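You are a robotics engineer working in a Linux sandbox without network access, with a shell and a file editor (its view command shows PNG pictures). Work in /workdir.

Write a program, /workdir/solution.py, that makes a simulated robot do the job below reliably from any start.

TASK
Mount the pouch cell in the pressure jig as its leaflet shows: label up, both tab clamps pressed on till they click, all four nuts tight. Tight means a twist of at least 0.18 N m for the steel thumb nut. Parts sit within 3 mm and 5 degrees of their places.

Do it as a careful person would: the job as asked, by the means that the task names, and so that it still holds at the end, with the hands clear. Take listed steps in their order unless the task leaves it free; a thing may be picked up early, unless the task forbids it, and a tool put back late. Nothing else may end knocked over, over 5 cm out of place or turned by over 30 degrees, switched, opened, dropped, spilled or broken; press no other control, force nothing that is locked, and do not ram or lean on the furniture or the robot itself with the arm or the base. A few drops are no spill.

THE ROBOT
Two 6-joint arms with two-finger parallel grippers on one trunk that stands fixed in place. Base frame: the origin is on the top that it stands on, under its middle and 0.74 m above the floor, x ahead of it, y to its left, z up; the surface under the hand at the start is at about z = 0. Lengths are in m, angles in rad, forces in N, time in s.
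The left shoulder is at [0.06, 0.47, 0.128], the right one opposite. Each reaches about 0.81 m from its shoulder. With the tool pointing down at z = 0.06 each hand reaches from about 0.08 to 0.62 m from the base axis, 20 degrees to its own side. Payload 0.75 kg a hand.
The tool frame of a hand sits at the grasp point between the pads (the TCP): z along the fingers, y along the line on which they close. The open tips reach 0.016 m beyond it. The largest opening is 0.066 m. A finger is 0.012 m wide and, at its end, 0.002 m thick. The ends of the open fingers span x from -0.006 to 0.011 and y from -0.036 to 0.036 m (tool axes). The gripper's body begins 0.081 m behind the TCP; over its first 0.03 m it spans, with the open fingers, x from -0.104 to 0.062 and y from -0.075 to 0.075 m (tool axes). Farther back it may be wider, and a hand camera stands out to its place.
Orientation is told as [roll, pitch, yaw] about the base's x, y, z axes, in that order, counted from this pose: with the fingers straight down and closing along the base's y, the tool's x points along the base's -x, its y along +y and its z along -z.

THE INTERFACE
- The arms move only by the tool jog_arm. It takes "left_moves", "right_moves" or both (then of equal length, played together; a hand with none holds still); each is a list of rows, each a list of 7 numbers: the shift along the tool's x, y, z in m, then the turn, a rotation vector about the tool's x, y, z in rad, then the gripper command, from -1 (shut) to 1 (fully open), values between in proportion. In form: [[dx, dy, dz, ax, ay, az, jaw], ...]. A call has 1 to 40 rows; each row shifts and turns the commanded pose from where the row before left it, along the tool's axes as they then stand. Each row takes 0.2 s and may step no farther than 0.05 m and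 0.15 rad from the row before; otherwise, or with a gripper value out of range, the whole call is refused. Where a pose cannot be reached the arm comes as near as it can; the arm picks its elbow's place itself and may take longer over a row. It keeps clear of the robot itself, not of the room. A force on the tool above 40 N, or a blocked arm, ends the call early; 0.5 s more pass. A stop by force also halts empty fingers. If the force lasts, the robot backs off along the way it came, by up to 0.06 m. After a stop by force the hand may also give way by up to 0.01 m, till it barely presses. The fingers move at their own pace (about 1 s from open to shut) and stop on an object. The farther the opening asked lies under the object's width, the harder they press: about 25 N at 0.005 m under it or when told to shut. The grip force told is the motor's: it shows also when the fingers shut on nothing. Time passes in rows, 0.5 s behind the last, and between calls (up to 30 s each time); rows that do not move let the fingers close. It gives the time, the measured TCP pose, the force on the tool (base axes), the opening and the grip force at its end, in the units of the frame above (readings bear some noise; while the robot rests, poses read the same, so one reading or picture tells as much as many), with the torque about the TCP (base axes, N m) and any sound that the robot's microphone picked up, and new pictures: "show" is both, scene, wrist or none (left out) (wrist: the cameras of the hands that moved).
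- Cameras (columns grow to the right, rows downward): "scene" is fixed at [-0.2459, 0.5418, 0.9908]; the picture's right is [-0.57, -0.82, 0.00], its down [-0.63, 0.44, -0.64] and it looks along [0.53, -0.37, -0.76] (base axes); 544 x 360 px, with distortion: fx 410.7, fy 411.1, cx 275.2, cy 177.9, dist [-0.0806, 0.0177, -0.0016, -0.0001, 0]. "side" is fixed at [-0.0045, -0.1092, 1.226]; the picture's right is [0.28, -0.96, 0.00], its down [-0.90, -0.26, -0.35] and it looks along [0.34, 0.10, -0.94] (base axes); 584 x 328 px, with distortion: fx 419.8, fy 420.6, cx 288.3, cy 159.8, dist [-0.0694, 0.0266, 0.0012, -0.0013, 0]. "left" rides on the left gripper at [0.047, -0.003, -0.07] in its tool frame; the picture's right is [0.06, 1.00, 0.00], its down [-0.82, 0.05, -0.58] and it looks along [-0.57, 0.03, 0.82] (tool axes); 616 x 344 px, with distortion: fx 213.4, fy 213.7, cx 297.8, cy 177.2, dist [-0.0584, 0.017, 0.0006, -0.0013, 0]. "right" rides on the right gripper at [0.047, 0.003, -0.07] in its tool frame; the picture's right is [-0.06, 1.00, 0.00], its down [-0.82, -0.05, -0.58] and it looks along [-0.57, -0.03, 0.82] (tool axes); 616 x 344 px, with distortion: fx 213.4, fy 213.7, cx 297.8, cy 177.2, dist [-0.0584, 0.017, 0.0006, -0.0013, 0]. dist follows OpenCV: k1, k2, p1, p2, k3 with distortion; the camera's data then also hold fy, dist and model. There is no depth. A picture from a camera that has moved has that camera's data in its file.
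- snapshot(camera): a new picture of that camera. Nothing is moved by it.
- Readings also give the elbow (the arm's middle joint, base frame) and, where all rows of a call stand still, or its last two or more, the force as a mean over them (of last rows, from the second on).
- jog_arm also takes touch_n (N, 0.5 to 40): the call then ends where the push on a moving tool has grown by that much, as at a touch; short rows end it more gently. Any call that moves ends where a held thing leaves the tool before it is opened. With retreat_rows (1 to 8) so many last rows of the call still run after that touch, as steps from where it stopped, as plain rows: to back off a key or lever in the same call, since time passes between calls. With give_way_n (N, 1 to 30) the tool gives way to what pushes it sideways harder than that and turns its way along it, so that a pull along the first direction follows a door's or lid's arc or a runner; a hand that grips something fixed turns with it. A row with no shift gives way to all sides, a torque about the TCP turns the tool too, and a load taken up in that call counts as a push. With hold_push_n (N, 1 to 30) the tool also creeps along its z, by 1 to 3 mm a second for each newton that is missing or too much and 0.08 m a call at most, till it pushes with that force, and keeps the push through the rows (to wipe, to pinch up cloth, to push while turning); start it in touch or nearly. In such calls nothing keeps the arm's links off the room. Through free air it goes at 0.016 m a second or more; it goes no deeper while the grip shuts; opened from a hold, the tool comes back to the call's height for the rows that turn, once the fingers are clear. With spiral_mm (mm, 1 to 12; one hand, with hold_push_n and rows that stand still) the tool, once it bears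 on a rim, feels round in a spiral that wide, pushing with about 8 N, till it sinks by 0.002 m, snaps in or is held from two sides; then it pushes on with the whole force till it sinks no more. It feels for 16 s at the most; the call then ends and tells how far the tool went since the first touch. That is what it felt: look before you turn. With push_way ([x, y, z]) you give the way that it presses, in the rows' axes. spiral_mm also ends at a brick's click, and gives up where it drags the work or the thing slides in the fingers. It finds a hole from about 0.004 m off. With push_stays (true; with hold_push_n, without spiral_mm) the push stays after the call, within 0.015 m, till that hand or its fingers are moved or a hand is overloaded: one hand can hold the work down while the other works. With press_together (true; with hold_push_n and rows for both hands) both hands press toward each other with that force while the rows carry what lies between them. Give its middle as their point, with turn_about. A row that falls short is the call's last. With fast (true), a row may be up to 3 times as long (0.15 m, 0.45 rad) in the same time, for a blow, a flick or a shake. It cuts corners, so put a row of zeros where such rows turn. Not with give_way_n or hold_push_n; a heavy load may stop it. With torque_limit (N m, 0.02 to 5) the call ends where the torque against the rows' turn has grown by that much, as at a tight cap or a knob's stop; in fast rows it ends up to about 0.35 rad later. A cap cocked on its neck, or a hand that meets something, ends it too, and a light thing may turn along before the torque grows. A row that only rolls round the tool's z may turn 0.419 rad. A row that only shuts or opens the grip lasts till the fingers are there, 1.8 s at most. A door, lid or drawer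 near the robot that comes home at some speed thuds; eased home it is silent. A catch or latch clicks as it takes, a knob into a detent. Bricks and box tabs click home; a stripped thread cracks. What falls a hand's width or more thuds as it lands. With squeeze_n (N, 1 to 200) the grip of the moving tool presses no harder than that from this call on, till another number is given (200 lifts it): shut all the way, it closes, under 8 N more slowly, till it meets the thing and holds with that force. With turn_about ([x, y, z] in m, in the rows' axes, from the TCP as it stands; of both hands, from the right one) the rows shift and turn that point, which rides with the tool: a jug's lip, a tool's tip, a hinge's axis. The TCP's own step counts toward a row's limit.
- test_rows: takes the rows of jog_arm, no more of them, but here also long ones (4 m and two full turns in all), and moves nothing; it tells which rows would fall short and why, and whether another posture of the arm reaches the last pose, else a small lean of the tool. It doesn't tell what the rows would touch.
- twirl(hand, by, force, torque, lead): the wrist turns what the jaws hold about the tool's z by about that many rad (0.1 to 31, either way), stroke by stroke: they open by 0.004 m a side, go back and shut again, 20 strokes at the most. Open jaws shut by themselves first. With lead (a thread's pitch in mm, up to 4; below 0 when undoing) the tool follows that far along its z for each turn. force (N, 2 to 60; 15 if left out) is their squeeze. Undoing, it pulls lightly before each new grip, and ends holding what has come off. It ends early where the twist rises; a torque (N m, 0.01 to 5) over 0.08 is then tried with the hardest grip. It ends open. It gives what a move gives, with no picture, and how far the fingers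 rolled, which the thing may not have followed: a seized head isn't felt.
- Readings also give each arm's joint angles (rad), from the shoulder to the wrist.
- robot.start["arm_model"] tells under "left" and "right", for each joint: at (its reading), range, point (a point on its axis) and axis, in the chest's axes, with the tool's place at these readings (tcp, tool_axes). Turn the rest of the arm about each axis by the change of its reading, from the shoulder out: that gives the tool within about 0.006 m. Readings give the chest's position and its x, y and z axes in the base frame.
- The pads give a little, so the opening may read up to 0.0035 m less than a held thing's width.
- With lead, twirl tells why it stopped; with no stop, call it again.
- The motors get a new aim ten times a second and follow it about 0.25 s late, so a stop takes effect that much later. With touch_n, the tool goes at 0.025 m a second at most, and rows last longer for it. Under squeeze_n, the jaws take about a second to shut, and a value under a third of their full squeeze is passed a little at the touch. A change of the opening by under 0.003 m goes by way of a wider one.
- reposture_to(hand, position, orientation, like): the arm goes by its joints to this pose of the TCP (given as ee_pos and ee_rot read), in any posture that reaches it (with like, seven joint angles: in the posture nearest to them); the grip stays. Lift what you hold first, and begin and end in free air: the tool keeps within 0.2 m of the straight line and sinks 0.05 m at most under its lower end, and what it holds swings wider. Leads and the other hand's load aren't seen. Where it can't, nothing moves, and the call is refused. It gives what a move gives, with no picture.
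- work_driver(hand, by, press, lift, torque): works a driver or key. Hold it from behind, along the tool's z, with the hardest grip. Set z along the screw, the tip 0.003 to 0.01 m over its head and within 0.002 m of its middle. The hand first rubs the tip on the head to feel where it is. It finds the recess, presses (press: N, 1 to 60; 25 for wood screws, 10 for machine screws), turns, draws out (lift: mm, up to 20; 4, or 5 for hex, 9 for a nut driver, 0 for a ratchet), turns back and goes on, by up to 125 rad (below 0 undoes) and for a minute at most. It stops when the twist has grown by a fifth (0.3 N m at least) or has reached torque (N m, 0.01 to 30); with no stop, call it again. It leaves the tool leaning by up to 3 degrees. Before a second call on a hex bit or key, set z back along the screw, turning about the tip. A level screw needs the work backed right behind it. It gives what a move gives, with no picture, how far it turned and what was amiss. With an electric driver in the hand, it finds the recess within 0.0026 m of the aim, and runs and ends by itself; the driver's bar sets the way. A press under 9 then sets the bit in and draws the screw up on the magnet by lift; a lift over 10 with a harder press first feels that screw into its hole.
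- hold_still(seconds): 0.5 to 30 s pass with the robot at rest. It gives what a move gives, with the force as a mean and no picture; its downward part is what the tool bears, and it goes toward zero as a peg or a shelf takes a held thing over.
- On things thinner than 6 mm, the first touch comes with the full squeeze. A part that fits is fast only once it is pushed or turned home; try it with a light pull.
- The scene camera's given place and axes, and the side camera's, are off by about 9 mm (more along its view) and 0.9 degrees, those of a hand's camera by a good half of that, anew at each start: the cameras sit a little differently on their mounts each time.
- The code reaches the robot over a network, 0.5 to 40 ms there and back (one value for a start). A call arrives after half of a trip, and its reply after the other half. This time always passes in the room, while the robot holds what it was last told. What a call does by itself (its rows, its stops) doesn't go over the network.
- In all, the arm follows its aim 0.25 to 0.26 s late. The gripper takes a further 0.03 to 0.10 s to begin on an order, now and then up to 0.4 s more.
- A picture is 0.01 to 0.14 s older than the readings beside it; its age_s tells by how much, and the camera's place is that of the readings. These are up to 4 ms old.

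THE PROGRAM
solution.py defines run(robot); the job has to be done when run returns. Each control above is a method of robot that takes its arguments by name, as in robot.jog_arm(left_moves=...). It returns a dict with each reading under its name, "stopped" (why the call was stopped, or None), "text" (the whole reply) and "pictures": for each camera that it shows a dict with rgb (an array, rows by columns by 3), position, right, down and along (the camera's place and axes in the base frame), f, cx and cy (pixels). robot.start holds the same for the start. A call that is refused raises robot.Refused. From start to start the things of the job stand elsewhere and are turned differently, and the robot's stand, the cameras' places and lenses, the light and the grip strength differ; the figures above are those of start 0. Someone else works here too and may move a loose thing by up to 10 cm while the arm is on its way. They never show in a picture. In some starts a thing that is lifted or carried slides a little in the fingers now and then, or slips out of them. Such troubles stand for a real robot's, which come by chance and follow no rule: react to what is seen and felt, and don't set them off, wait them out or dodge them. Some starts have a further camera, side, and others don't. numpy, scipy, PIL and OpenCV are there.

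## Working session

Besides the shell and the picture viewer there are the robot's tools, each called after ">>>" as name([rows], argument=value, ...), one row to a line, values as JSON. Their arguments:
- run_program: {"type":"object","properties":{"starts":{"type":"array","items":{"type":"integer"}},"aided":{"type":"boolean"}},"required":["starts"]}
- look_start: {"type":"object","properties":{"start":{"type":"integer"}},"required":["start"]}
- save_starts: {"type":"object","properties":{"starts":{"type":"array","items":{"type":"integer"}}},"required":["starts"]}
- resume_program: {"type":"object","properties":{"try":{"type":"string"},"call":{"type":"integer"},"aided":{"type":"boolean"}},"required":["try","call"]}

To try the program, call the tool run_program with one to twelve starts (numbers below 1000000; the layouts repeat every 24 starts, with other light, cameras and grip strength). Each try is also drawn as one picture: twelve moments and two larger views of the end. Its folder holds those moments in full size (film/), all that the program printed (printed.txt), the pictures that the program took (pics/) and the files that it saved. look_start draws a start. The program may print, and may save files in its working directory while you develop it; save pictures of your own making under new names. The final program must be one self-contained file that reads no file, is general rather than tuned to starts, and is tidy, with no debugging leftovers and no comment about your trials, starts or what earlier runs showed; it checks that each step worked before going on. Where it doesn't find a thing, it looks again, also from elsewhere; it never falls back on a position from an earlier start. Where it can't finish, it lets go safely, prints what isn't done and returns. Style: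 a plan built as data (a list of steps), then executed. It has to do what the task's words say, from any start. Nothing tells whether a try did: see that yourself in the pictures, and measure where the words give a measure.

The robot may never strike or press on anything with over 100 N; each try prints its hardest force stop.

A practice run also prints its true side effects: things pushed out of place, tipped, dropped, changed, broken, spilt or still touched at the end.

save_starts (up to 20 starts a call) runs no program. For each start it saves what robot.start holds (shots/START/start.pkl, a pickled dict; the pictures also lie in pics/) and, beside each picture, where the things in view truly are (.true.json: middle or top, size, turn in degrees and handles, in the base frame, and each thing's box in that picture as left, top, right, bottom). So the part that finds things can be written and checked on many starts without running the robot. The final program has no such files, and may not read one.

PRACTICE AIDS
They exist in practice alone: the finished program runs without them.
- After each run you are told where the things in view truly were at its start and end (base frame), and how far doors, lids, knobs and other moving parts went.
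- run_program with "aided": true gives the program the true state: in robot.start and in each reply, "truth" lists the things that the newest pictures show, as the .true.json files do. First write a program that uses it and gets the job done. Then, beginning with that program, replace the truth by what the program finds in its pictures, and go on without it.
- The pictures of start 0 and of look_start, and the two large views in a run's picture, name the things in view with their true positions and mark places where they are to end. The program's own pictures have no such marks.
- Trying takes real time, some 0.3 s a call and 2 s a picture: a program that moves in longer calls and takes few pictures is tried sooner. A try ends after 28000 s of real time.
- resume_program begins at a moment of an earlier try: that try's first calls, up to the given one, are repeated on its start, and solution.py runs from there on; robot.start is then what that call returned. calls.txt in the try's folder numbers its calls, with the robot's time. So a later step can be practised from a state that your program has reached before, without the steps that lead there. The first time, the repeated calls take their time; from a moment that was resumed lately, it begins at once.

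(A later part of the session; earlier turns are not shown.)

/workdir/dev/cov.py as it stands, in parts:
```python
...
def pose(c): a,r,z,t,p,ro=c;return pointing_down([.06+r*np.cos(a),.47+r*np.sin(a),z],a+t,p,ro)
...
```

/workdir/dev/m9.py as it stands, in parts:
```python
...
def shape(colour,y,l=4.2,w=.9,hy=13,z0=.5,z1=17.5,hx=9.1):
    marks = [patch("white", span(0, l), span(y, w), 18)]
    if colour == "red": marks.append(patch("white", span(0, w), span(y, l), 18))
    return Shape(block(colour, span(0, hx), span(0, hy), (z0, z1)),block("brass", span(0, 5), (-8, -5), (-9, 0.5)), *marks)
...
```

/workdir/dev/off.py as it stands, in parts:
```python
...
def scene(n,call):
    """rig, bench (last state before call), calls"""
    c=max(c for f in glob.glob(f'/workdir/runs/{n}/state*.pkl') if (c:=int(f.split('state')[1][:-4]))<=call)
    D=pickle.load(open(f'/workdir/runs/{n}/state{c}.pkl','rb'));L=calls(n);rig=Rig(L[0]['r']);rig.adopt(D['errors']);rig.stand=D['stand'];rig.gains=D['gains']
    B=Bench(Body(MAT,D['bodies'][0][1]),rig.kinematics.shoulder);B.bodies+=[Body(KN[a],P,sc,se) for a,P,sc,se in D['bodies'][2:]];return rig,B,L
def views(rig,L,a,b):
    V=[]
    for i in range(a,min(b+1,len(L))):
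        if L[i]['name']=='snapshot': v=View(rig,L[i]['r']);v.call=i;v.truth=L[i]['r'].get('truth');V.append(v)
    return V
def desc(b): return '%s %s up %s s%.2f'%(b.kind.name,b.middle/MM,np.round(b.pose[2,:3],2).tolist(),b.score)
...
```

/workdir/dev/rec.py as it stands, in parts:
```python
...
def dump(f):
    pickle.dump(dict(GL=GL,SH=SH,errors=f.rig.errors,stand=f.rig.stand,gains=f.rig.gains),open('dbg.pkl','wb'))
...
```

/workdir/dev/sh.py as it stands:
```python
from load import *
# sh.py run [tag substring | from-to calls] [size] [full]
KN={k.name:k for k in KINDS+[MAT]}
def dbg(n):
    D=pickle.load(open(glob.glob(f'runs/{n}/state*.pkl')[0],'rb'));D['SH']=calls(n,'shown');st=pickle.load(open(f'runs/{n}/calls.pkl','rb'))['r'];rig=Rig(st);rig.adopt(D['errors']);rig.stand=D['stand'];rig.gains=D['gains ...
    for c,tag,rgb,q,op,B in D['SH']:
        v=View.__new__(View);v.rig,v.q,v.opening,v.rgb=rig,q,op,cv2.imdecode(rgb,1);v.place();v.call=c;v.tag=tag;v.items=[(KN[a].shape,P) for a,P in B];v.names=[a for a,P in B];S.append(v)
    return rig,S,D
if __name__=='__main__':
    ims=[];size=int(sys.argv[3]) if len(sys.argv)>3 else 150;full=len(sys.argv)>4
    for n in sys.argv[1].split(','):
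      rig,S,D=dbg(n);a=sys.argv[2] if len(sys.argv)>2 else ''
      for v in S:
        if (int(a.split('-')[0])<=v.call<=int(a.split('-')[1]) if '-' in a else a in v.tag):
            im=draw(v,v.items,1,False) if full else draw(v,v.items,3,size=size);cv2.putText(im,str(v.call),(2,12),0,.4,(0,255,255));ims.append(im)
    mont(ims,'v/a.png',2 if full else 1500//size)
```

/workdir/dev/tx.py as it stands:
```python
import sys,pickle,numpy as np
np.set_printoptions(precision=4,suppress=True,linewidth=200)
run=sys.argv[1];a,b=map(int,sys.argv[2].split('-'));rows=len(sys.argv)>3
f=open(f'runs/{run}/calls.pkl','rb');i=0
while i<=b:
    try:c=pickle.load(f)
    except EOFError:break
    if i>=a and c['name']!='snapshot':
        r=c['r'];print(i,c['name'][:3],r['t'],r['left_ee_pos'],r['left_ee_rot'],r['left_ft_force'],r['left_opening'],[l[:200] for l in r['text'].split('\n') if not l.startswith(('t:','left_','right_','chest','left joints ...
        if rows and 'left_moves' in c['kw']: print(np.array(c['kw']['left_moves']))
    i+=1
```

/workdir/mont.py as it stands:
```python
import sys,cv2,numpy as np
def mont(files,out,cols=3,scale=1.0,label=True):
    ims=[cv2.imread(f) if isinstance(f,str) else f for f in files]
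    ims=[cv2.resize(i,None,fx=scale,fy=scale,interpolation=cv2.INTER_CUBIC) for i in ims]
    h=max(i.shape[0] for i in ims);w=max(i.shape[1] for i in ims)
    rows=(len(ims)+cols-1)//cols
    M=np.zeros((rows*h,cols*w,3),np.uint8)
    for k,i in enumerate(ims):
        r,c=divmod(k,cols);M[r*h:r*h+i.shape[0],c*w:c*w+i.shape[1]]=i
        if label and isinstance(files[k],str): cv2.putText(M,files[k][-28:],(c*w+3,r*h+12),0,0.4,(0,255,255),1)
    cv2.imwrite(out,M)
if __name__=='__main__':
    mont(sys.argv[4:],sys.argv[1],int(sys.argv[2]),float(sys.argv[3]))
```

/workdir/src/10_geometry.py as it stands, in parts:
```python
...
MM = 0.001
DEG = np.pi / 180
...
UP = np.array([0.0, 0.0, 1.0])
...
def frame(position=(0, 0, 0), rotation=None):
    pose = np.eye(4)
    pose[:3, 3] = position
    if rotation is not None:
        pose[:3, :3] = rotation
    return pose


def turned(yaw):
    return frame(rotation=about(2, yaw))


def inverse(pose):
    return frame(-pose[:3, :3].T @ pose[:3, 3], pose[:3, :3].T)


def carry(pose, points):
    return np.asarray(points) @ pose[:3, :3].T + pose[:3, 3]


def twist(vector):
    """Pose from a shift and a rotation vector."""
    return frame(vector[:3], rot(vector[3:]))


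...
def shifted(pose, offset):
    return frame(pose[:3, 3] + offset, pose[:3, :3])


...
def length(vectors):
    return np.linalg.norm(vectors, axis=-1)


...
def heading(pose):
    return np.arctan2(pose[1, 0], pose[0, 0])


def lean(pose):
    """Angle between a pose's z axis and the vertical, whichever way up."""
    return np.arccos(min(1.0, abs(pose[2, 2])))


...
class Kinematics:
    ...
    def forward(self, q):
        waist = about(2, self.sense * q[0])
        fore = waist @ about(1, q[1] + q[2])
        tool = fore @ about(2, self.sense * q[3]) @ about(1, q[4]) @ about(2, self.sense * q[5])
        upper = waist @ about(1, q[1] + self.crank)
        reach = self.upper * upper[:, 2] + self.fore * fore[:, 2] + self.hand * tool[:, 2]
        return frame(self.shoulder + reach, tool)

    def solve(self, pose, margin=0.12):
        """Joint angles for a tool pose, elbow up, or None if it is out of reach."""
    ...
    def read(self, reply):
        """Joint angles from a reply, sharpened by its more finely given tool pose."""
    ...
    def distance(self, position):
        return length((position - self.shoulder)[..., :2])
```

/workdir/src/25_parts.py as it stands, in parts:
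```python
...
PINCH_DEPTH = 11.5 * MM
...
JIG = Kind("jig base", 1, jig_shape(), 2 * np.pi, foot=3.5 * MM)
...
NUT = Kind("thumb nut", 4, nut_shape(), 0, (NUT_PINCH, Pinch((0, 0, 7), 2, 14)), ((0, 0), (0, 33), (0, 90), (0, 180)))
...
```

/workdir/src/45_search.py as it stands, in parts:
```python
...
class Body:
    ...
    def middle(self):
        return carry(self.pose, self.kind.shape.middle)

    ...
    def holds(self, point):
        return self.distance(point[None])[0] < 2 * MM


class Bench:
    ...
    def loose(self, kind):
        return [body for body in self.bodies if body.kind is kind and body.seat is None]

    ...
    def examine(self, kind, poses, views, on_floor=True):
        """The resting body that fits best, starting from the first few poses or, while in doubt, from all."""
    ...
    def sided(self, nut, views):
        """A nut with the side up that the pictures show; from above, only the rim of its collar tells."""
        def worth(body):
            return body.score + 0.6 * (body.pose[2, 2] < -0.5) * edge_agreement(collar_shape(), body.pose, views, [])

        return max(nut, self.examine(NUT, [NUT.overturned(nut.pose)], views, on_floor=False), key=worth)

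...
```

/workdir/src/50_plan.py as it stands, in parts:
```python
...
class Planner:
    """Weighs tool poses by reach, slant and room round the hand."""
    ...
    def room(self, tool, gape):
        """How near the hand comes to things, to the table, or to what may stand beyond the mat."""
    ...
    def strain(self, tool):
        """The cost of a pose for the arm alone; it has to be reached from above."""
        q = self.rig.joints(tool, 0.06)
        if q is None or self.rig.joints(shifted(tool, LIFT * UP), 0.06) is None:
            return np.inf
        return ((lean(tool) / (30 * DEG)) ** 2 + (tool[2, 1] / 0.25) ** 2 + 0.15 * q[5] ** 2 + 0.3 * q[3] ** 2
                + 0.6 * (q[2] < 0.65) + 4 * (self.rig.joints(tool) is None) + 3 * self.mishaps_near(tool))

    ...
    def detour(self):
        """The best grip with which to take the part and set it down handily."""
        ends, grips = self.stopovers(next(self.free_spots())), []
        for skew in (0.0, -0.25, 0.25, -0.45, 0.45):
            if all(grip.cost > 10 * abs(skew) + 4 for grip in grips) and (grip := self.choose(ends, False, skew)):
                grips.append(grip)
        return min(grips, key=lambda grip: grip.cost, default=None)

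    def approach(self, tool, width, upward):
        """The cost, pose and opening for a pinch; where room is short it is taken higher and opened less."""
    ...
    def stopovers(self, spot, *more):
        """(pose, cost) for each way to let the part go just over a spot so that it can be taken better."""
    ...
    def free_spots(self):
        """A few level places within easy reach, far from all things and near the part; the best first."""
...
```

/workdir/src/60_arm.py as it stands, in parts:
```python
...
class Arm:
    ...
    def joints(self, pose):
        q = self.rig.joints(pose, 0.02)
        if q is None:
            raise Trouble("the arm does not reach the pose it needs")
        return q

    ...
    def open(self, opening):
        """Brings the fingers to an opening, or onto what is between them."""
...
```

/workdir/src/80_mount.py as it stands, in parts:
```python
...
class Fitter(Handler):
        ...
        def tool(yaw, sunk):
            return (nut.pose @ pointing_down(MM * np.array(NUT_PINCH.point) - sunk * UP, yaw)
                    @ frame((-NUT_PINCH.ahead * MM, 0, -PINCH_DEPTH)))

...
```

View /workdir/v/a.png

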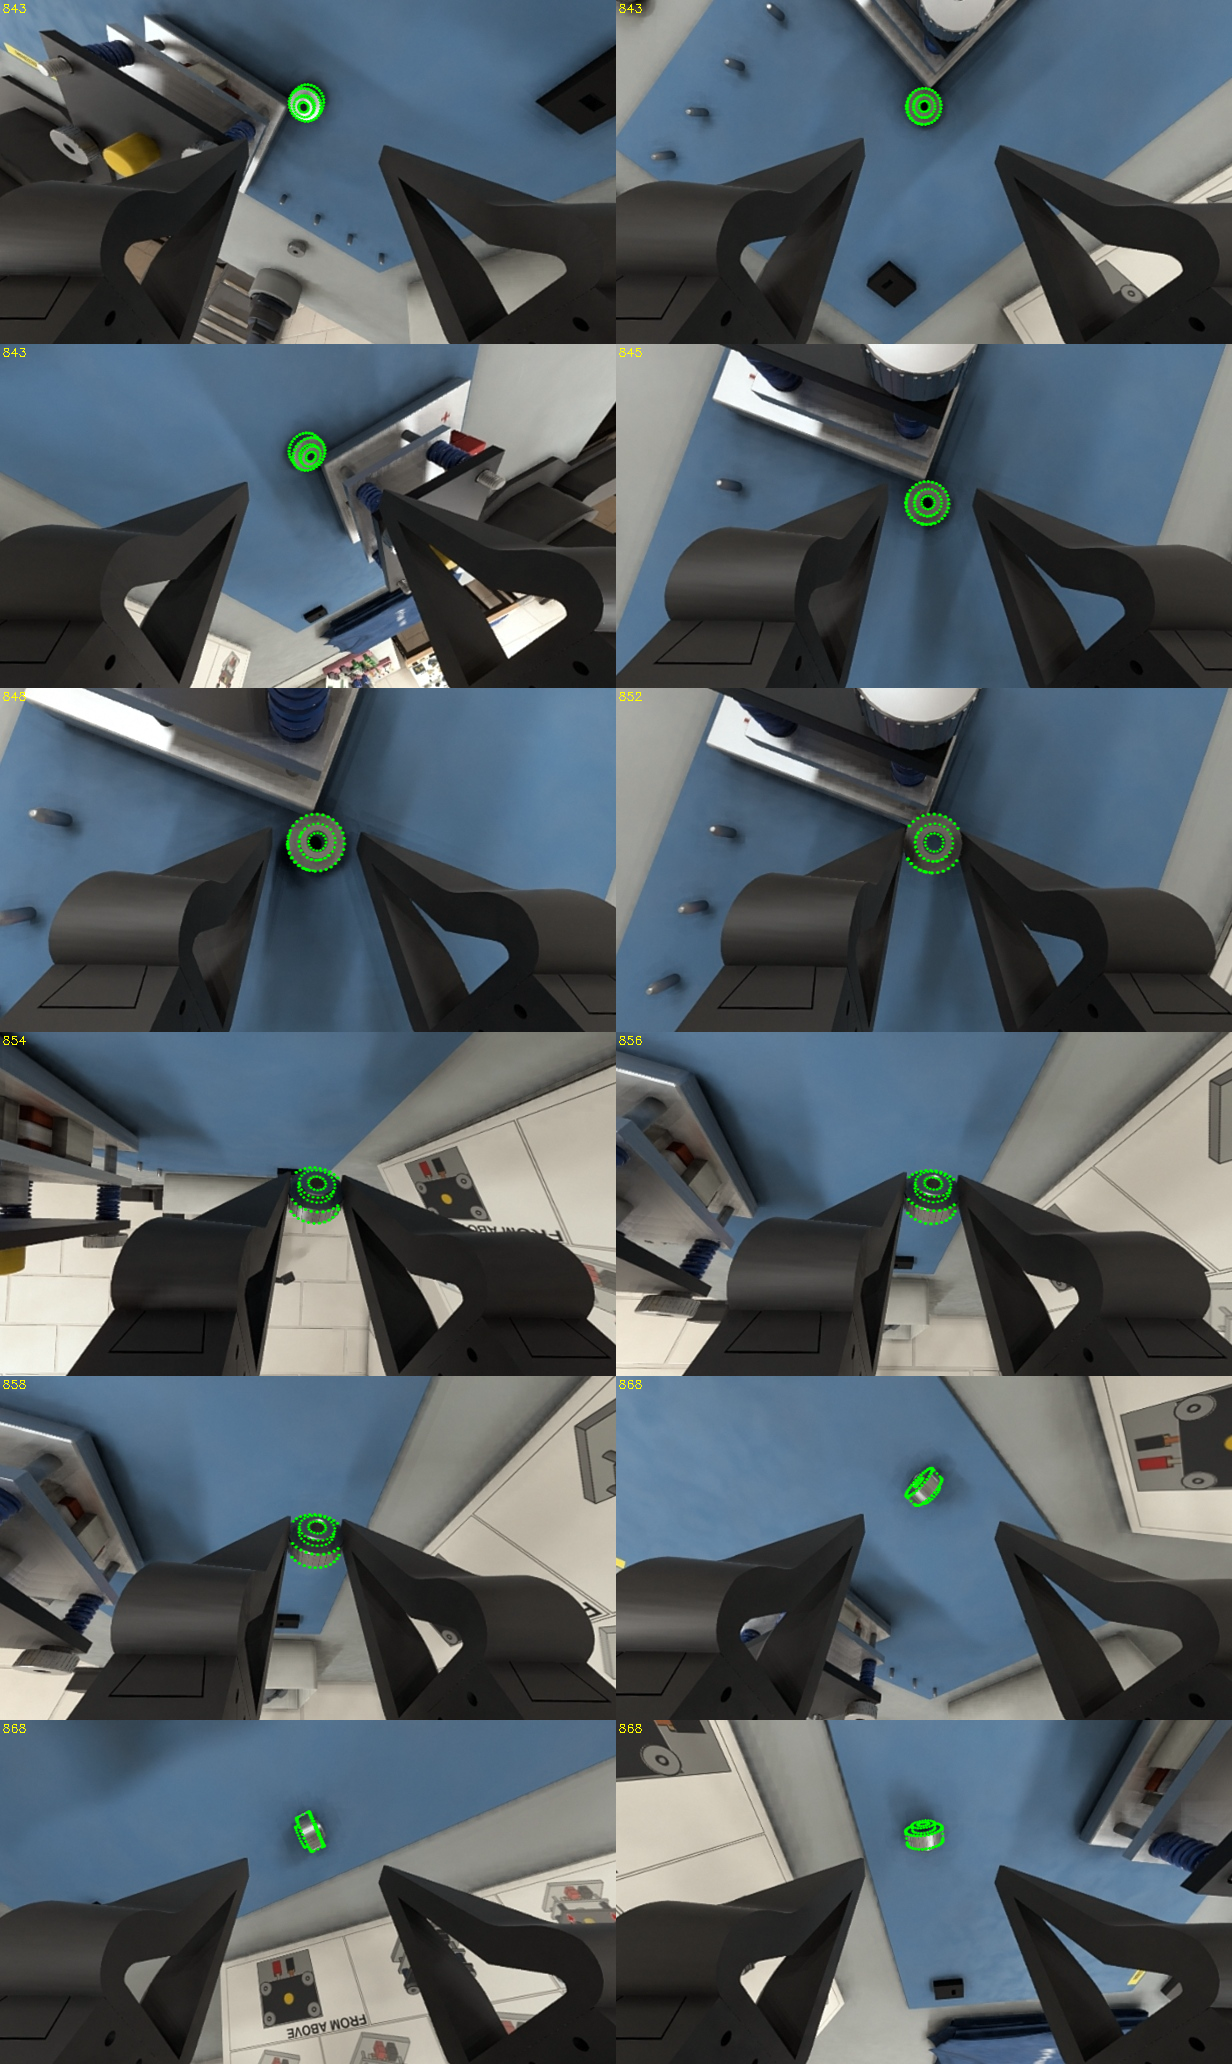

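```bash
cd /workdir/dev && cat > rp.py <<'E'
from off import *
import sys
n=sys.argv[1];a,b=map(int,sys.argv[2].split('-'))
rig,B,L=scene(n,a);K=rig.kinematics
jig=B.loose(JIG)[0]
P=Planner(rig,B,min([x for x in B.bodies[2:] if x.seat is None and x.kind is not JIG],key=lambda x:length(x.middle[:2]-L[a-1]['r']['left_ee_pos'][:2])))
for i in range(a,b+1):
    if L[i]['name']!='jog_arm':continue
    T=K.forward(K.read(L[i-1]['r']));out=[]
    for row in L[i]['kw']['left_moves']:
        T=T@twist(np.array(row[:6]));q=K.solve(T,0.0)
        if q is None: out.append('None');continue
        t=rig.tool(q);out.append('%s q%s room %.0f'%(np.round(t[:3,3]/MM).astype(int).tolist(),np.round(q,2).tolist(),P.room(t,0.03)/MM))
    print(i);print('\n'.join(out))
E
python rp.py 041_start135 851-855;  python rp.py 041_start135 869-869; cat load.py | head -30; cat ../src/40_fit.py
```

```text
851
[378, 117, 37] q[0.92, 0.97, 0.77, -0.25, 1.98, -0.33] room 11
[378, 118, 43] q[0.92, 0.96, 0.76, -0.25, 2.0, -0.34] room 13
[378, 118, 49] q[0.92, 0.96, 0.75, -0.25, 2.01, -0.34] room 13
[378, 118, 55] q[0.92, 0.95, 0.74, -0.25, 2.03, -0.34] room 11
[378, 118, 61] q[0.92, 0.94, 0.73, -0.25, 2.04, -0.35] room 9
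[377, 118, 67] q[0.92, 0.94, 0.72, -0.26, 2.06, -0.35] room 9
[377, 118, 67] q[0.92, 0.94, 0.72, -0.26, 2.06, -0.35] room 9
[376, 119, 57] q[0.92, 0.96, 0.72, -0.25, 2.05, -0.35] room 9
853
[368, 128, 91] q[0.93, 0.86, 0.8, -0.26, 2.07, -0.35] room 3
[363, 133, 105] q[0.93, 0.81, 0.84, -0.26, 2.08, -0.35] room 0
[357, 139, 119] q[0.93, 0.77, 0.88, -0.26, 2.09, -0.35] room 1
[350, 146, 133] q[0.93, 0.71, 0.93, -0.25, 2.09, -0.34] room 9
[343, 154, 146] q[0.93, 0.66, 0.98, -0.25, 2.1, -0.34] room 20
[335, 164, 160] q[0.93, 0.59, 1.05, -0.25, 2.09, -0.34] room 31
[324, 175, 173] q[0.94, 0.52, 1.12, -0.25, 2.09, -0.33] room 42
[311, 190, 188] q[0.94, 0.44, 1.21, -0.25, 2.09, -0.33] room 48
[297, 205, 201] q[0.95, 0.36, 1.29, -0.24, 2.08, -0.32] room 61
[299, 204, 198] q[0.94, 0.38, 1.28, -0.25, 2.09, -0.32] room 59
[306, 206, 190] q[0.88, 0.36, 1.31, -0.15, 2.02, -0.43] room 47
[313, 205, 180] q[0.83, 0.35, 1.33, -0.06, 1.96, -0.53] room 37
[320, 203, 173] q[0.77, 0.35, 1.35, 0.03, 1.9, -0.63] room 32
[329, 200, 168] q[0.71, 0.34, 1.37, 0.12, 1.84, -0.73] room 31
[340, 197, 165] q[0.65, 0.34, 1.39, 0.21, 1.78, -0.83] room 29
[352, 195, 163] q[0.59, 0.33, 1.4, 0.31, 1.71, -0.94] room 27
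[366, 193, 164] q[0.54, 0.33, 1.42, 0.4, 1.65, -1.04] room 34
[382, 193, 167] q[0.48, 0.32, 1.44, 0.49, 1.59, -1.14] room 39
[400, 194, 172] q[0.42, 0.31, 1.46, 0.58, 1.53, -1.24] room 45
[420, 198, 178] q[0.36, 0.31, 1.48, 0.67, 1.47, -1.34] room 61
[442, 205, 186] q[0.3, 0.3, 1.5, 0.76, 1.4, -1.45] room 68
[465, 215, 194] q[0.24, 0.3, 1.52, 0.85, 1.34, -1.55] room 86
[489, 229, 203] q[0.18, 0.29, 1.54, 0.95, 1.28, -1.65] room 137
[490, 228, 199] q[0.19, 0.3, 1.53, 0.94, 1.28, -1.65] room 133
[490, 229, 165] q[0.19, 0.34, 1.59, 0.97, 1.24, -1.72] room 112
[490, 230, 140] q[0.18, 0.37, 1.63, 0.99, 1.2, -1.79] room 97
[490, 230, 114] q[0.18, 0.41, 1.67, 1.02, 1.16, -1.86] room 83
[490, 231, 88] q[0.18, 0.46, 1.7, 1.05, 1.13, -1.93] room 49
[489, 231, 62] q[0.18, 0.5, 1.72, 1.08, 1.1, -1.99] room 42
[489, 231, 62] q[0.18, 0.5, 1.72, 1.08, 1.1, -1.99] room 42
[491, 231, 70] q[0.18, 0.49, 1.71, 1.07, 1.1, -1.99] room 50
855
[483, 225, 73] q[0.28, 0.45, 1.6, 0.71, 1.1, -1.64] room 45
[493, 226, 84] q[0.38, 0.43, 1.5, 0.35, 1.09, -1.29] room 60
[493, 226, 84] q[0.38, 0.43, 1.5, 0.35, 1.09, -1.29] room 60
[490, 227, 75] q[0.38, 0.44, 1.51, 0.35, 1.09, -1.3] room 49
869
[490, 216, 141] q[0.53, 0.49, 1.16, -0.03, 1.49, 1.94] room 128
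[489, 216, 170] q[0.53, 0.49, 1.07, -0.03, 1.58, 1.94] room 145
[489, 217, 161] q[0.53, 0.5, 1.08, -0.03, 1.57, 1.94] room 138
[464, 188, 166] q[0.61, 0.47, 1.11, -0.03, 1.56, 1.97] room 80
[439, 161, 166] q[0.68, 0.45, 1.14, -0.03, 1.55, 2.0] room 59
[412, 137, 167] q[0.76, 0.44, 1.17, -0.02, 1.54, 2.02] room 45
[384, 115, 167] q[0.83, 0.42, 1.19, -0.02, 1.53, 2.05] room 42
[354, 96, 167] q[0.9, 0.4, 1.22, -0.02, 1.52, 2.08] room 44
[323, 79, 167] q[0.98, 0.39, 1.25, -0.02, 1.51, 2.1] room 59
[291, 64, 168] q[1.05, 0.37, 1.27, -0.02, 1.5, 2.13] room 69
[258, 52, 168] q[1.13, 0.35, 1.3, -0.02, 1.5, 2.16] room 130
[225, 43, 168] q[1.2, 0.33, 1.32, -0.02, 1.49, 2.18] room 125
[191, 37, 168] q[1.27, 0.32, 1.35, -0.02, 1.48, 2.21] room 120
[158, 33, 168] q[1.35, 0.3, 1.38, -0.02, 1.47, 2.24] room 49
[159, 32, 165] q[1.35, 0.31, 1.37, -0.02, 1.47, 2.24] room 49
[158, 33, 133] q[1.35, 0.34, 1.44, -0.02, 1.39, 2.24] room 46
[158, 33, 109] q[1.35, 0.36, 1.49, -0.02, 1.32, 2.24] room 45
[157, 33, 86] q[1.35, 0.38, 1.54, -0.02, 1.25, 2.23] room 43
[157, 33, 86] q[1.35, 0.38, 1.54, -0.02, 1.25, 2.23] room 43
[157, 31, 93] q[1.35, 0.37, 1.53, -0.02, 1.26, 2.23] room 44
import glob,pickle,sys,time,os
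sys.path.insert(0,'/workdir')
for _f in sorted(glob.glob('/workdir/src/*.py')):
    exec(compile(open(_f).read(),_f,'exec'),globals())
from mont import mont
np.set_printoptions(precision=1,suppress=True,linewidth=190)
def load(name):
    L=pickle.load(open(f'/workdir/runs/{name}/log.pkl','rb'))
    rig=Rig(L[0]['r']); V=[]
    for l in L:
        if 'left' in l['r']['pictures']:
            v=View(rig,l['r']); v.tag=l['tag']; v.truth=l['r'].get('truth'); V.append(v)
    return rig,V,L
def loadc(name,which=1):
    rig,V,L=load(name); rig.adopt(pickle.load(open(f'/workdir/v/cal_{name}.pkl','rb'))[which]); return rig,V,L
def tpose(t): return frame(t['centre'],about(2,t['yaw']*DEG))
def slab(v,pose,half,ppm,grid=10):
    """picture of the pose's xy plane; half=(hx,hy) mm"""
    w,h=int(2*half[0]*ppm),int(2*half[1]*ppm)
    A=np.array([[MM/ppm,0,-half[0]*MM],[0,-MM/ppm,half[1]*MM],[0,0,0],[0,0,1]])
    Hh=v.projection@pose@A
    im=cv2.warpPerspective(v.rgb[:,:,::-1],Hh,(w,h),flags=cv2.INTER_CUBIC|cv2.WARP_INVERSE_MAP)
    m=cv2.warpPerspective(v.open_pixels(),Hh,(w,h),flags=cv2.WARP_INVERSE_MAP)>0
    return im,m
def gridon(im,half,ppm,grid=10):
    im=np.ascontiguousarray(im.astype(np.uint8));o=im.copy()
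    for a in range(-200,201,grid):
        x=int(round((a+half[0])*ppm));y=int(round((half[1]-a)*ppm))
        cv2.line(o,(x,0),(x,9999),(0,255,0),1);cv2.line(o,(0,y),(9999,y),(0,255,0),1)
    im=cv2.addWeighted(im,.75,o,.25,0)


# ---------------------------------------------------------------- fitting shapes to pictures

@dataclass
class Edges:
    """What was met on search lines across a shape's visible edge points."""
    points: np.ndarray
    pixels: np.ndarray
    across: np.ndarray      # each line's direction in the picture
    slopes: np.ndarray      # pixels along the line per shift and turn of the shape
    offsets: np.ndarray     # where on the line the picture has edges
    support: np.ndarray     # how clear each of them is, with the right colour inside
    pull: np.ndarray        # the same, but less where that colour goes on outside


def in_sight(view, points, blockers):
    """Pixels of points, and which of them none of the (shape, pose) blockers hides."""
    pixels, seen = view.pixels(points)
    ahead = unit(points - view.eye)
    for shape, pose in blockers:
        away = pose[:3, 3] - view.eye
        near = seen & (away @ away - (ahead @ away) ** 2 < shape.size ** 2)
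        if near.any():
            back = inverse(pose)
            seen[near] = ~shape.hides(carry(back, points[near]), carry(back, view.eye))
    return pixels, seen


def find_edges(view, shape, pose, blockers, reach):
    """Searches `reach` pixels either way across each visible edge point."""
    eye = carry(inverse(pose), view.eye)
    outline = shape.outline(eye)
    points = carry(pose, outline)
    pixels, seen = in_sight(view, points, [(shape, pose), *blockers])
    normals = np.cross(unit(outline - eye), shape.tangents)
    seen &= length(normals) > 0.2
    if not seen.any():
        return None
    outward = np.where((normals * (outline - shape.middles)).sum(1, keepdims=True) < 0, -1, 1)
    contour = (np.einsum("nij,nj->ni", shape.flanks, eye - outline).prod(1) < 0)[seen, None]
    points, pixels, normals = points[seen], pixels[seen], (outward * normals)[seen] @ pose[:3, :3].T
    across = normals @ view.camera[:3, :2]
    gain = view.rig.lens[0, 0] / ((points - view.eye) @ view.camera[:3, 2] * length(across))
    slopes = gain[:, None] * np.c_[normals, np.cross(points - pose[:3, 3], normals)]

    across = unit(across)
    steps = np.arange(-2 * reach - 3, 2 * reach + 4) / 2
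    lanes = (across[:, ::-1] * [-1, 1])[:, None] * np.array([-1.0, 0, 1])[:, None]
    strips = view.sample((pixels[:, None] + lanes)[:, :, None] + across[:, None, None] * steps[:, None])
    profile = strips.mean(1)
    change = ((profile[:, 3:-1] - profile[:, 1:-3]) ** 2 - (strips[:, 2] - strips[:, 0])[:, 2:-2] ** 2).mean(2)
    strength = np.sqrt(np.maximum(change, 0))
    before, peak, after = strength[:, :-2], strength[:, 1:-1], strength[:, 2:]
    offsets = steps[3:-3] + np.clip(0.25 * (after - before) / np.maximum(2 * peak - before - after, 1e-6), -1, 1)
    contrast = (peak / (2.5 + 0.04 * profile[:, 3:-3].mean(2))) ** 2 * (peak > before) * (peak >= after)
    painted = likeness(view.rig.hsv(profile), shape.paints[seen, None])
    support = contrast / (1 + contrast) * (0.25 + 0.75 * np.where(
        contour, painted[:, :-6], np.maximum(painted[:, :-6], painted[:, 6:])))
    return Edges(points, pixels, across, slopes, offsets, support, support * (1 - 0.65 * painted[:, 6:]))


def edges_in(views, shape, pose, blockers, reach):
    return [edges for view in views if (edges := find_edges(view, shape, pose, blockers, reach))]


def doubt_of(sideways_mm, up_mm, tilt_deg, turn_deg):
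    """Covariance of a pose, as shift and turn in base axes."""
    return np.diag(np.r_[MM * np.array([sideways_mm, sideways_mm, up_mm]),
                         DEG * np.array([tilt_deg, tilt_deg, turn_deg])] ** 2)


def fit(shape, pose, views, blockers, doubt, reaches=(6, 3, 2)):
    """The pose near the given one at which the shape's edges lie on those of the pictures."""
    guess, firmness = pose, np.linalg.inv(doubt)
    for reach in reaches:
        found = edges_in(views, shape, pose, blockers, reach)
        if not found:
            break
        slopes, offsets, pull = (np.vstack([getattr(edges, name) for edges in found])
                                 for name in ("slopes", "offsets", "pull"))
        strayed = np.r_[(pose - guess)[:3, 3], rotvec(pose[:3, :3] @ guess[:3, :3].T)]
        change = np.zeros(6)
        for width in np.geomspace(reach / 2, max(0.5, reach / 6), 8):
            shares = pull * np.exp(-0.5 * ((offsets - (slopes @ change)[:, None]) / width) ** 2)
            total = shares.sum(1) + 1e-9
            weighted = slopes.T * total / (total + 0.3) / (2 * width) ** 2
            change = np.linalg.solve(weighted @ slopes + firmness,
                                     weighted @ ((shares * offsets).sum(1) / total) - firmness @ strayed)
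        pose = frame(pose[:3, 3] + change[:3], rot(change[3:]) @ pose[:3, :3])
    return pose


def edge_agreement(shape, pose, views, blockers):
    """How well the pictures show the shape's edges at a pose, from 0 to 1."""
    found = edges_in(views, shape, pose, blockers, 2)
    met = sum((edges.support * np.exp(-0.5 * (edges.offsets / 0.8) ** 2)).max(1).sum() for edges in found)
    return met / max(30, 5 + sum(len(edges.points) for edges in found))


def agreement(shape, pose, views, blockers):
    """How well the pictures show the shape's edges and colours at a pose, from 0 to 1."""
    names, numbers = np.unique(shape.colours, return_inverse=True)
    channels = np.array([list(COLOURS).index(name) for name in names])
    counts, right = np.full(len(names), 1e-6), np.zeros(len(names))
    for view in views:
        pixels, seen = in_sight(view, carry(pose, shape.spots), [(shape, pose), *blockers])
        column, row = pixels[seen].round().astype(int).T
        counts += np.bincount(numbers[seen], minlength=len(names))
        right += np.bincount(numbers[seen], view.tints[row, column, channels[numbers[seen]]] / 255, len(names))
    coloured = np.exp(np.average(np.log(0.1 + 0.9 * right / counts), weights=np.sqrt(counts)))
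    return coloured * edge_agreement(shape, pose, views, blockers)


def clearly_best(found):
    """The first of some (score, pose) pairs, unless another one is clearly better."""
    best = max(found, key=first)
    return best if best[0] > 1.25 * found[0][0] else found[0]


def calibrate(rig, views, matches, anchor=None):
    """Finds the joint and mount errors under which the rays of matched features meet.

    An anchor, a (shape, pose) of known size, fixes the scale better. Gives the number of features that agree.
    """
    first, second, rays_a, rays_b = matches
    marks = []
    for view in views if anchor else []:
        if edges := find_edges(view, *anchor, [], 2):
            best = np.argmax(edges.pull / (1 + edges.offsets ** 2), axis=1)[:, None]
            clear = np.take_along_axis(edges.support, best, 1)[:, 0] > 0.5
            pixels = edges.pixels + edges.across * np.take_along_axis(edges.offsets, best, 1)
            marks.append((view, edges.points[clear], pixels[clear], edges.across[clear]))

    def misses(errors):
        rig.adopt(errors[:12])
        for each in views:
            each.place()
        cameras = np.array([each.camera for each in views])
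        a = np.einsum("nij,nj->ni", cameras[first, :3, :3], rays_a)
        b = np.einsum("nij,nj->ni", cameras[second, :3, :3], rays_b)
        base = cameras[second, :3, 3] - cameras[first, :3, 3]
        across_a, across_b = np.cross(base, a), np.cross(base, b)
        gaps = [rig.lens[0, 0] * (across_a * b).sum(1) / np.hypot(length(across_a), length(across_b))]
        for each, points, seen_at, across in marks:
            image = carry(each.projection @ twist(errors[12:]), points)
            gaps.append(0.4 * ((image[:, :2] / image[:, 2:] - seen_at) * across).sum(1))
        return np.concatenate(gaps)

    doubt = np.array([0.002, 0.03, 0.03, 0.06, 0.05, 0.05] + [0.004] * 3 + [0.007] * 3 + [0.1] * 6)
    errors = np.r_[rig.errors, np.zeros(6)]
    for scale in [*np.geomspace(12, 0.35, 0 if anchor else 16), *[0.35] * 5]:
        miss = misses(errors)
        slope = np.array([misses(errors + step) - miss for step in 1e-6 * np.eye(18)]) / 1e-6
        weighted = slope / (scale * (1 + (miss / (2 * scale)) ** 2)) ** 2
        errors = errors - np.linalg.solve(weighted @ slope.T + np.diag(doubt ** -2),
                                          weighted @ miss + errors / doubt ** 2)
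    return np.count_nonzero(np.abs(misses(errors)[:len(first)]) < 0.6)
```

```bash
cd /workdir && python dev/tx.py 041_start142 61-82 | cut -c1-330; grep -n "settle" runs/041_start136/log.txt | sed -n 10,16p; grep -n "5[45][0-9]\.[0-9 ] *-[78][0-9]" -A8 runs/039_start118/log.txt runs/*_start118/log.txt runs/*_start94/log.txt runs/*_start70/log.txt 2>/dev/null | grep "inspect\|plan" | cut -c1-200 | head -20
```

```text
61 jog 101.8 [0.186, 0.3492, 0.1549] [0.052, 0.178, -0.862] [4.2, -2.9, 0.2] 0.066 ['stops so far: 1, the hardest at 40 N']
62 rep 102.5 [0.1858, 0.3494, 0.1547] [0.052, 0.18, -0.862] [0.7, 0.1, 3.1] 0.066 ['stops so far: 1, the hardest at 40 N']
63 jog 103.8 [0.185, 0.3498, 0.1889] [0.054, 0.183, -0.859] [2.5, -3.2, -0.2] 0.066 ['stops so far: 1, the hardest at 40 N']
64 jog 106.2 [0.2179, 0.1917, 0.1343] [-0.036, 0.017, -2.892] [-0.7, 0.2, -1.3] 0.066 ['stops so far: 1, the hardest at 40 N']
66 jog 108.5 [0.2188, 0.1925, 0.1329] [0.028, 0.033, -0.993] [1.6, -0.7, -1.0] 0.066 ['stops so far: 1, the hardest at 40 N']
68 jog 110.8 [0.2185, 0.1922, 0.1327] [0.023, -0.035, 0.904] [0.7, -0.4, -1.5] 0.066 ['stops so far: 1, the hardest at 40 N']
70 jog 114.1 [0.182, 0.3532, 0.1073] [0.018, -0.039, 1.185] [-1.7, 1.2, 0.9] 0.066 ['stops so far: 1, the hardest at 40 N']
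72 jog 116.3 [0.1831, 0.3526, 0.1074] [0.03, 0.032, -0.712] [0.1, 0.6, 0.8] 0.066 ['stops so far: 1, the hardest at 40 N']
74 jog 118.5 [0.1835, 0.3533, 0.1069] [-0.04, 0.014, -2.614] [0.4, 0.2, -0.2] 0.066 ['stops so far: 1, the hardest at 40 N']
76 jog 128.3 [0.199, 0.3643, 0.0611] [0.063, 0.339, 0.697] [-2.4, 0.6, 2.5] 0.066 ['stops so far: 1, the hardest at 40 N']
78 jog 130.0 [0.1985, 0.3642, 0.0448] [0.059, 0.339, 0.702] [-2.1, 0.2, 0.1] 0.066 ['stops so far: 1, the hardest at 40 N']
79 jog 131.5 [0.1977, 0.3637, 0.0243] [0.058, 0.346, 0.696] [-2.1, 0.8, -1.9] 0.066 ['stops so far: 1, the hardest at 40 N']
81 jog 133.3 [0.1987, 0.3633, 0.023] [0.047, 0.338, 0.69] [-2.1, -0.3, -0.4] 0.066 ['stops so far: 1, the hardest at 40 N']
82 jog 135.1 [0.1977, 0.3634, 0.0221] [0.047, 0.34, 0.693] [-4.7, 1.4, -0.6] 0.066 ['stops so far: 1, the hardest at 40 N']
94:   settle 0.8 [ 0.3 -0.1  0.9] bias [-2.1 -0.2 -2.9]
102:   settle 0.7 [ 0.2 -0.6  0.3] bias [-0.2  0.1 -0.6]
109:   settle 0.7 [-0.1 -0.5  0.7] bias [-0.1 -1.4 -0.3]
123:   settle 1.1 [ 0.4 -0.   0.7] bias [ 0.2 -0.5 -0.5]
129:   settle 0.7 [0.1 0.2 1.3] bias [ 1.2 -0.7  0.5]
139:   settle 0.8 [ 0.1  0.7 -0.6] bias [ 0.3 -1.  -0.8]
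146:   settle 0.7 [-0.   0.   0.4] bias [-0.2  0.1 -0.8]
```

```bash
cd /workdir/dev && cat > g1.py <<'E'
from off import *
import load as _l
n='041_start142'
rig,B,L=scene(n,757);V=views(rig,L,752,757)
b=[x for x in B.loose(NUT)][0];print(desc(b))
B.bodies.remove(b);b=B.examine(NUT,[b.pose],V,on_floor=False);b=B.sided(b,V);B.bodies.append(b);print(desc(b),b.pose[:3,2].round(2).tolist(), rig.errors[:6].round(3).tolist(),rig.kinematics.distance(b.middle),rig.kinematics.limits.round(2).tolist(),rig.kinematics.hand,rig.kinematics.upper,rig.kinematics.fore)
print('mat',B.mat.pose[:3,3]/MM,heading(B.mat.pose),carry(inverse(B.mat.pose),b.middle)/MM)
P=Planner(rig,B,b);poses,widths,m=holds(NUT)
for skew in (0,-.25,.25,-.45,.45):
    sq=frame(b.middle)@turned(skew)@shifted(b.pose,-b.middle);tools=sq@poses
    for i,t in enumerate(tools):
        if t[2,2]<-0.2 and rig.joints(t,0.0) is not None and skew==0:
            r=max(P.room(shifted(t,z*MM*UP),widths[i]+6*MM) for z in (0,1.6,3.2,4.8))
            if r>-0.02: print(skew,i,'w %.0f lean %.0f y %.2f'%(widths[i]/MM,lean(t)/DEG,t[2,1]),'strain %.1f'%P.strain(t),'room %.1f'%(r/MM),rig.joints(t,0).round(2).tolist())
pickle.dump(b.pose,open('/tmp/nut142.pkl','wb'))
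E
python g1.py | head -70; cd ..; python dev/sh.py 041_start142 757-757 420 full
```

```text
thumb nut [552.  -84.1  10.9] up [0.0, -0.44, 0.9] s0.28
thumb nut [552.7 -83.2  11.4] up [0.0, -0.45, 0.89] s0.37 [0.42, -0.16, 0.89] [0.0, 0.008, -0.002, 0.027, -0.039, -0.084] 0.7406899687062711 [[-3.05, 3.05], [-1.82, 1.22], [0.03, 3.11], [-3.05, 3.05], [-1.83, 2.2], [-3.05, 3.05]] 0.19971915281214267 0.30589844720102777 0.29997234872567835
mat [380.5 206.7   0. ] -0.011961968385968958 [ 175.6 -287.7   11.4]
0 20 w 28 lean 53 y -0.00 strain inf room -6.8 [0.97, 1.18, 0.56, -0.79, 0.76, 1.1]
0 769 w 28 lean 43 y 0.22 strain inf room 11.9 [0.79, 1.18, 0.48, 0.27, 0.81, 3.11]
0 770 w 28 lean 48 y 0.22 strain inf room -2.3 [0.79, 1.09, 0.71, 0.35, 0.59, 3.03]
0 842 w 28 lean 45 y 0.12 strain 8.1 room 4.3 [0.88, 1.11, 0.63, -0.21, 0.67, -2.64]
0 1605 w 28 lean 53 y -0.22 strain 4.0 room -2.9 [0.79, 1.05, 0.81, 0.44, 0.45, -0.21]
0 1606 w 28 lean 48 y -0.22 strain 7.4 room 2.1 [0.79, 1.11, 0.65, 0.33, 0.63, -0.09]
0 1676 w 28 lean 55 y -0.12 strain 3.7 room -5.4 [0.89, 1.04, 0.86, -0.54, 0.38, 0.83]
0 1677 w 28 lean 50 y -0.12 strain 3.0 room 1.4 [0.88, 1.07, 0.74, -0.32, 0.53, 0.61]
0 1678 w 28 lean 45 y -0.12 strain 7.1 room 6.6 [0.87, 1.14, 0.55, -0.2, 0.72, 0.49]
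```

View /workdir/v/a.png

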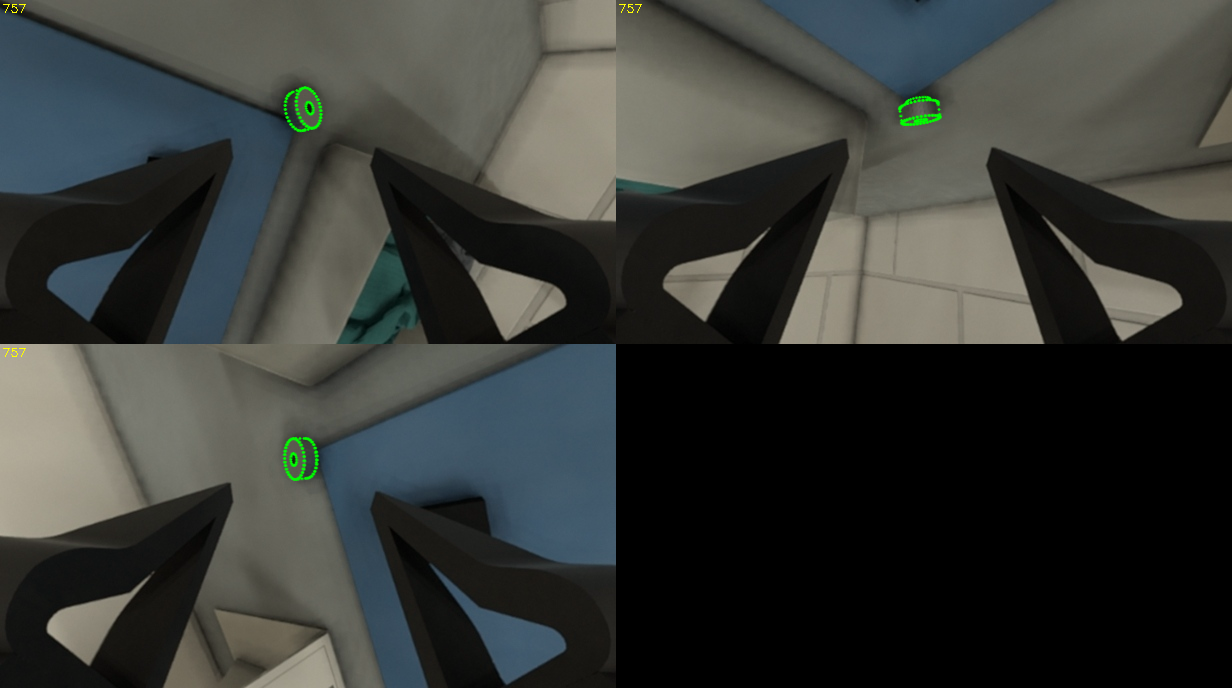

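```bash
cd /workdir/dev && cat >> g1.py <<'E'
spot=next(P.free_spots());ends=P.stopovers(spot);print('spot',spot/MM,len(ends))
for i in (1677,1678,1606,842):
    t=b.pose@poses[i];print(i,P.approach(t,widths[i],UP)[::2],'hold lean',lean(poses[i])/DEG,poses[i][2,2],'lop',(length(poses[i][:3] @ (0, 0, PINCH_DEPTH, 1) - NUT.shape.middle) / 0.015) ** 2)
    o=sorted([(round(c+P.strain(e@poses[i]),1),round(np.degrees(np.arccos(e[2,2]))),round(lean(e@poses[i])/DEG),round(P.room(e@poses[i],.032)/MM,1)) for e,c in ends if (e@poses[i])[2,2]<-0.1])[:8];print([tuple(map(float,x)) for x in o])
print(P.detour())
E
python g1.py | tail -12;  cd ..; grep -l "" runs/*_start{118,94,70,22}/log.txt; grep "inspect thumb nut .5[45]" -A3 runs/*_start{118,94,70,22}/log.txt | cut -c1-170 | head -30
```

```text
0 1677 w 28 lean 50 y -0.12 strain 3.0 room 1.4 [0.88, 1.07, 0.74, -0.32, 0.53, 0.61]
0 1678 w 28 lean 45 y -0.12 strain 7.1 room 6.6 [0.87, 1.14, 0.55, -0.2, 0.72, 0.49]
spot [380.  90.   6.] 48
1677 (np.float64(7.496463288705218), np.float64(0.043)) hold lean 74.99999999999999 -0.25881904510252085 lop 0.008534572550954604
[(7.4, 0.0, 75.0, -inf), (7.4, 0.0, 75.0, -inf), (7.8, 0.0, 75.0, -inf), (7.8, 0.0, 75.0, -inf), (inf, 0.0, 75.0, -inf), (inf, 0.0, 75.0, -inf), (inf, 0.0, 75.0, -inf), (inf, 0.0, 75.0, -inf)]
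1678 (np.float64(1.8158164285535354), np.float64(0.043)) hold lean 70.0 -0.3420201433256687 lop 0.009758788807768736
[(6.5, 0.0, 70.0, -inf), (6.6, 0.0, 70.0, -inf), (6.9, 0.0, 70.0, -inf), (6.9, 0.0, 70.0, -inf), (inf, 0.0, 70.0, -inf), (inf, 0.0, 70.0, -inf), (inf, 0.0, 70.0, -inf), (inf, 0.0, 70.0, -inf)]
1606 (np.float64(6.41781024208429), np.float64(0.043)) hold lean 70.0 -0.3420201433256687 lop 0.009758788807768743
[(6.4, 0.0, 70.0, -inf), (6.7, 0.0, 70.0, -inf), (6.7, 0.0, 70.0, -inf), (inf, 0.0, 70.0, -inf), (inf, 0.0, 70.0, -inf), (inf, 0.0, 70.0, -inf), (inf, 0.0, 70.0, -inf), (inf, 0.0, 70.0, -inf)]
842 (np.float64(3.4497309980135453), np.float64(0.043)) hold lean 70.00000000000001 -0.34202014332566855 lop 0.09746343341445343
[(5.9, 0.0, 70.0, -inf), (5.9, 0.0, 70.0, -inf), (6.1, 0.0, 70.0, -inf), (6.2, 0.0, 70.0, -inf), (inf, 0.0, 70.0, -inf), (inf, 0.0, 70.0, -inf), (inf, 0.0, 70.0, -inf), (inf, 0.0, 70.0, -inf)]
None
runs/037_start118/log.txt
runs/038_start118/log.txt
runs/035_start94/log.txt
runs/031_start70/log.txt
runs/007_start22/log.txt
```

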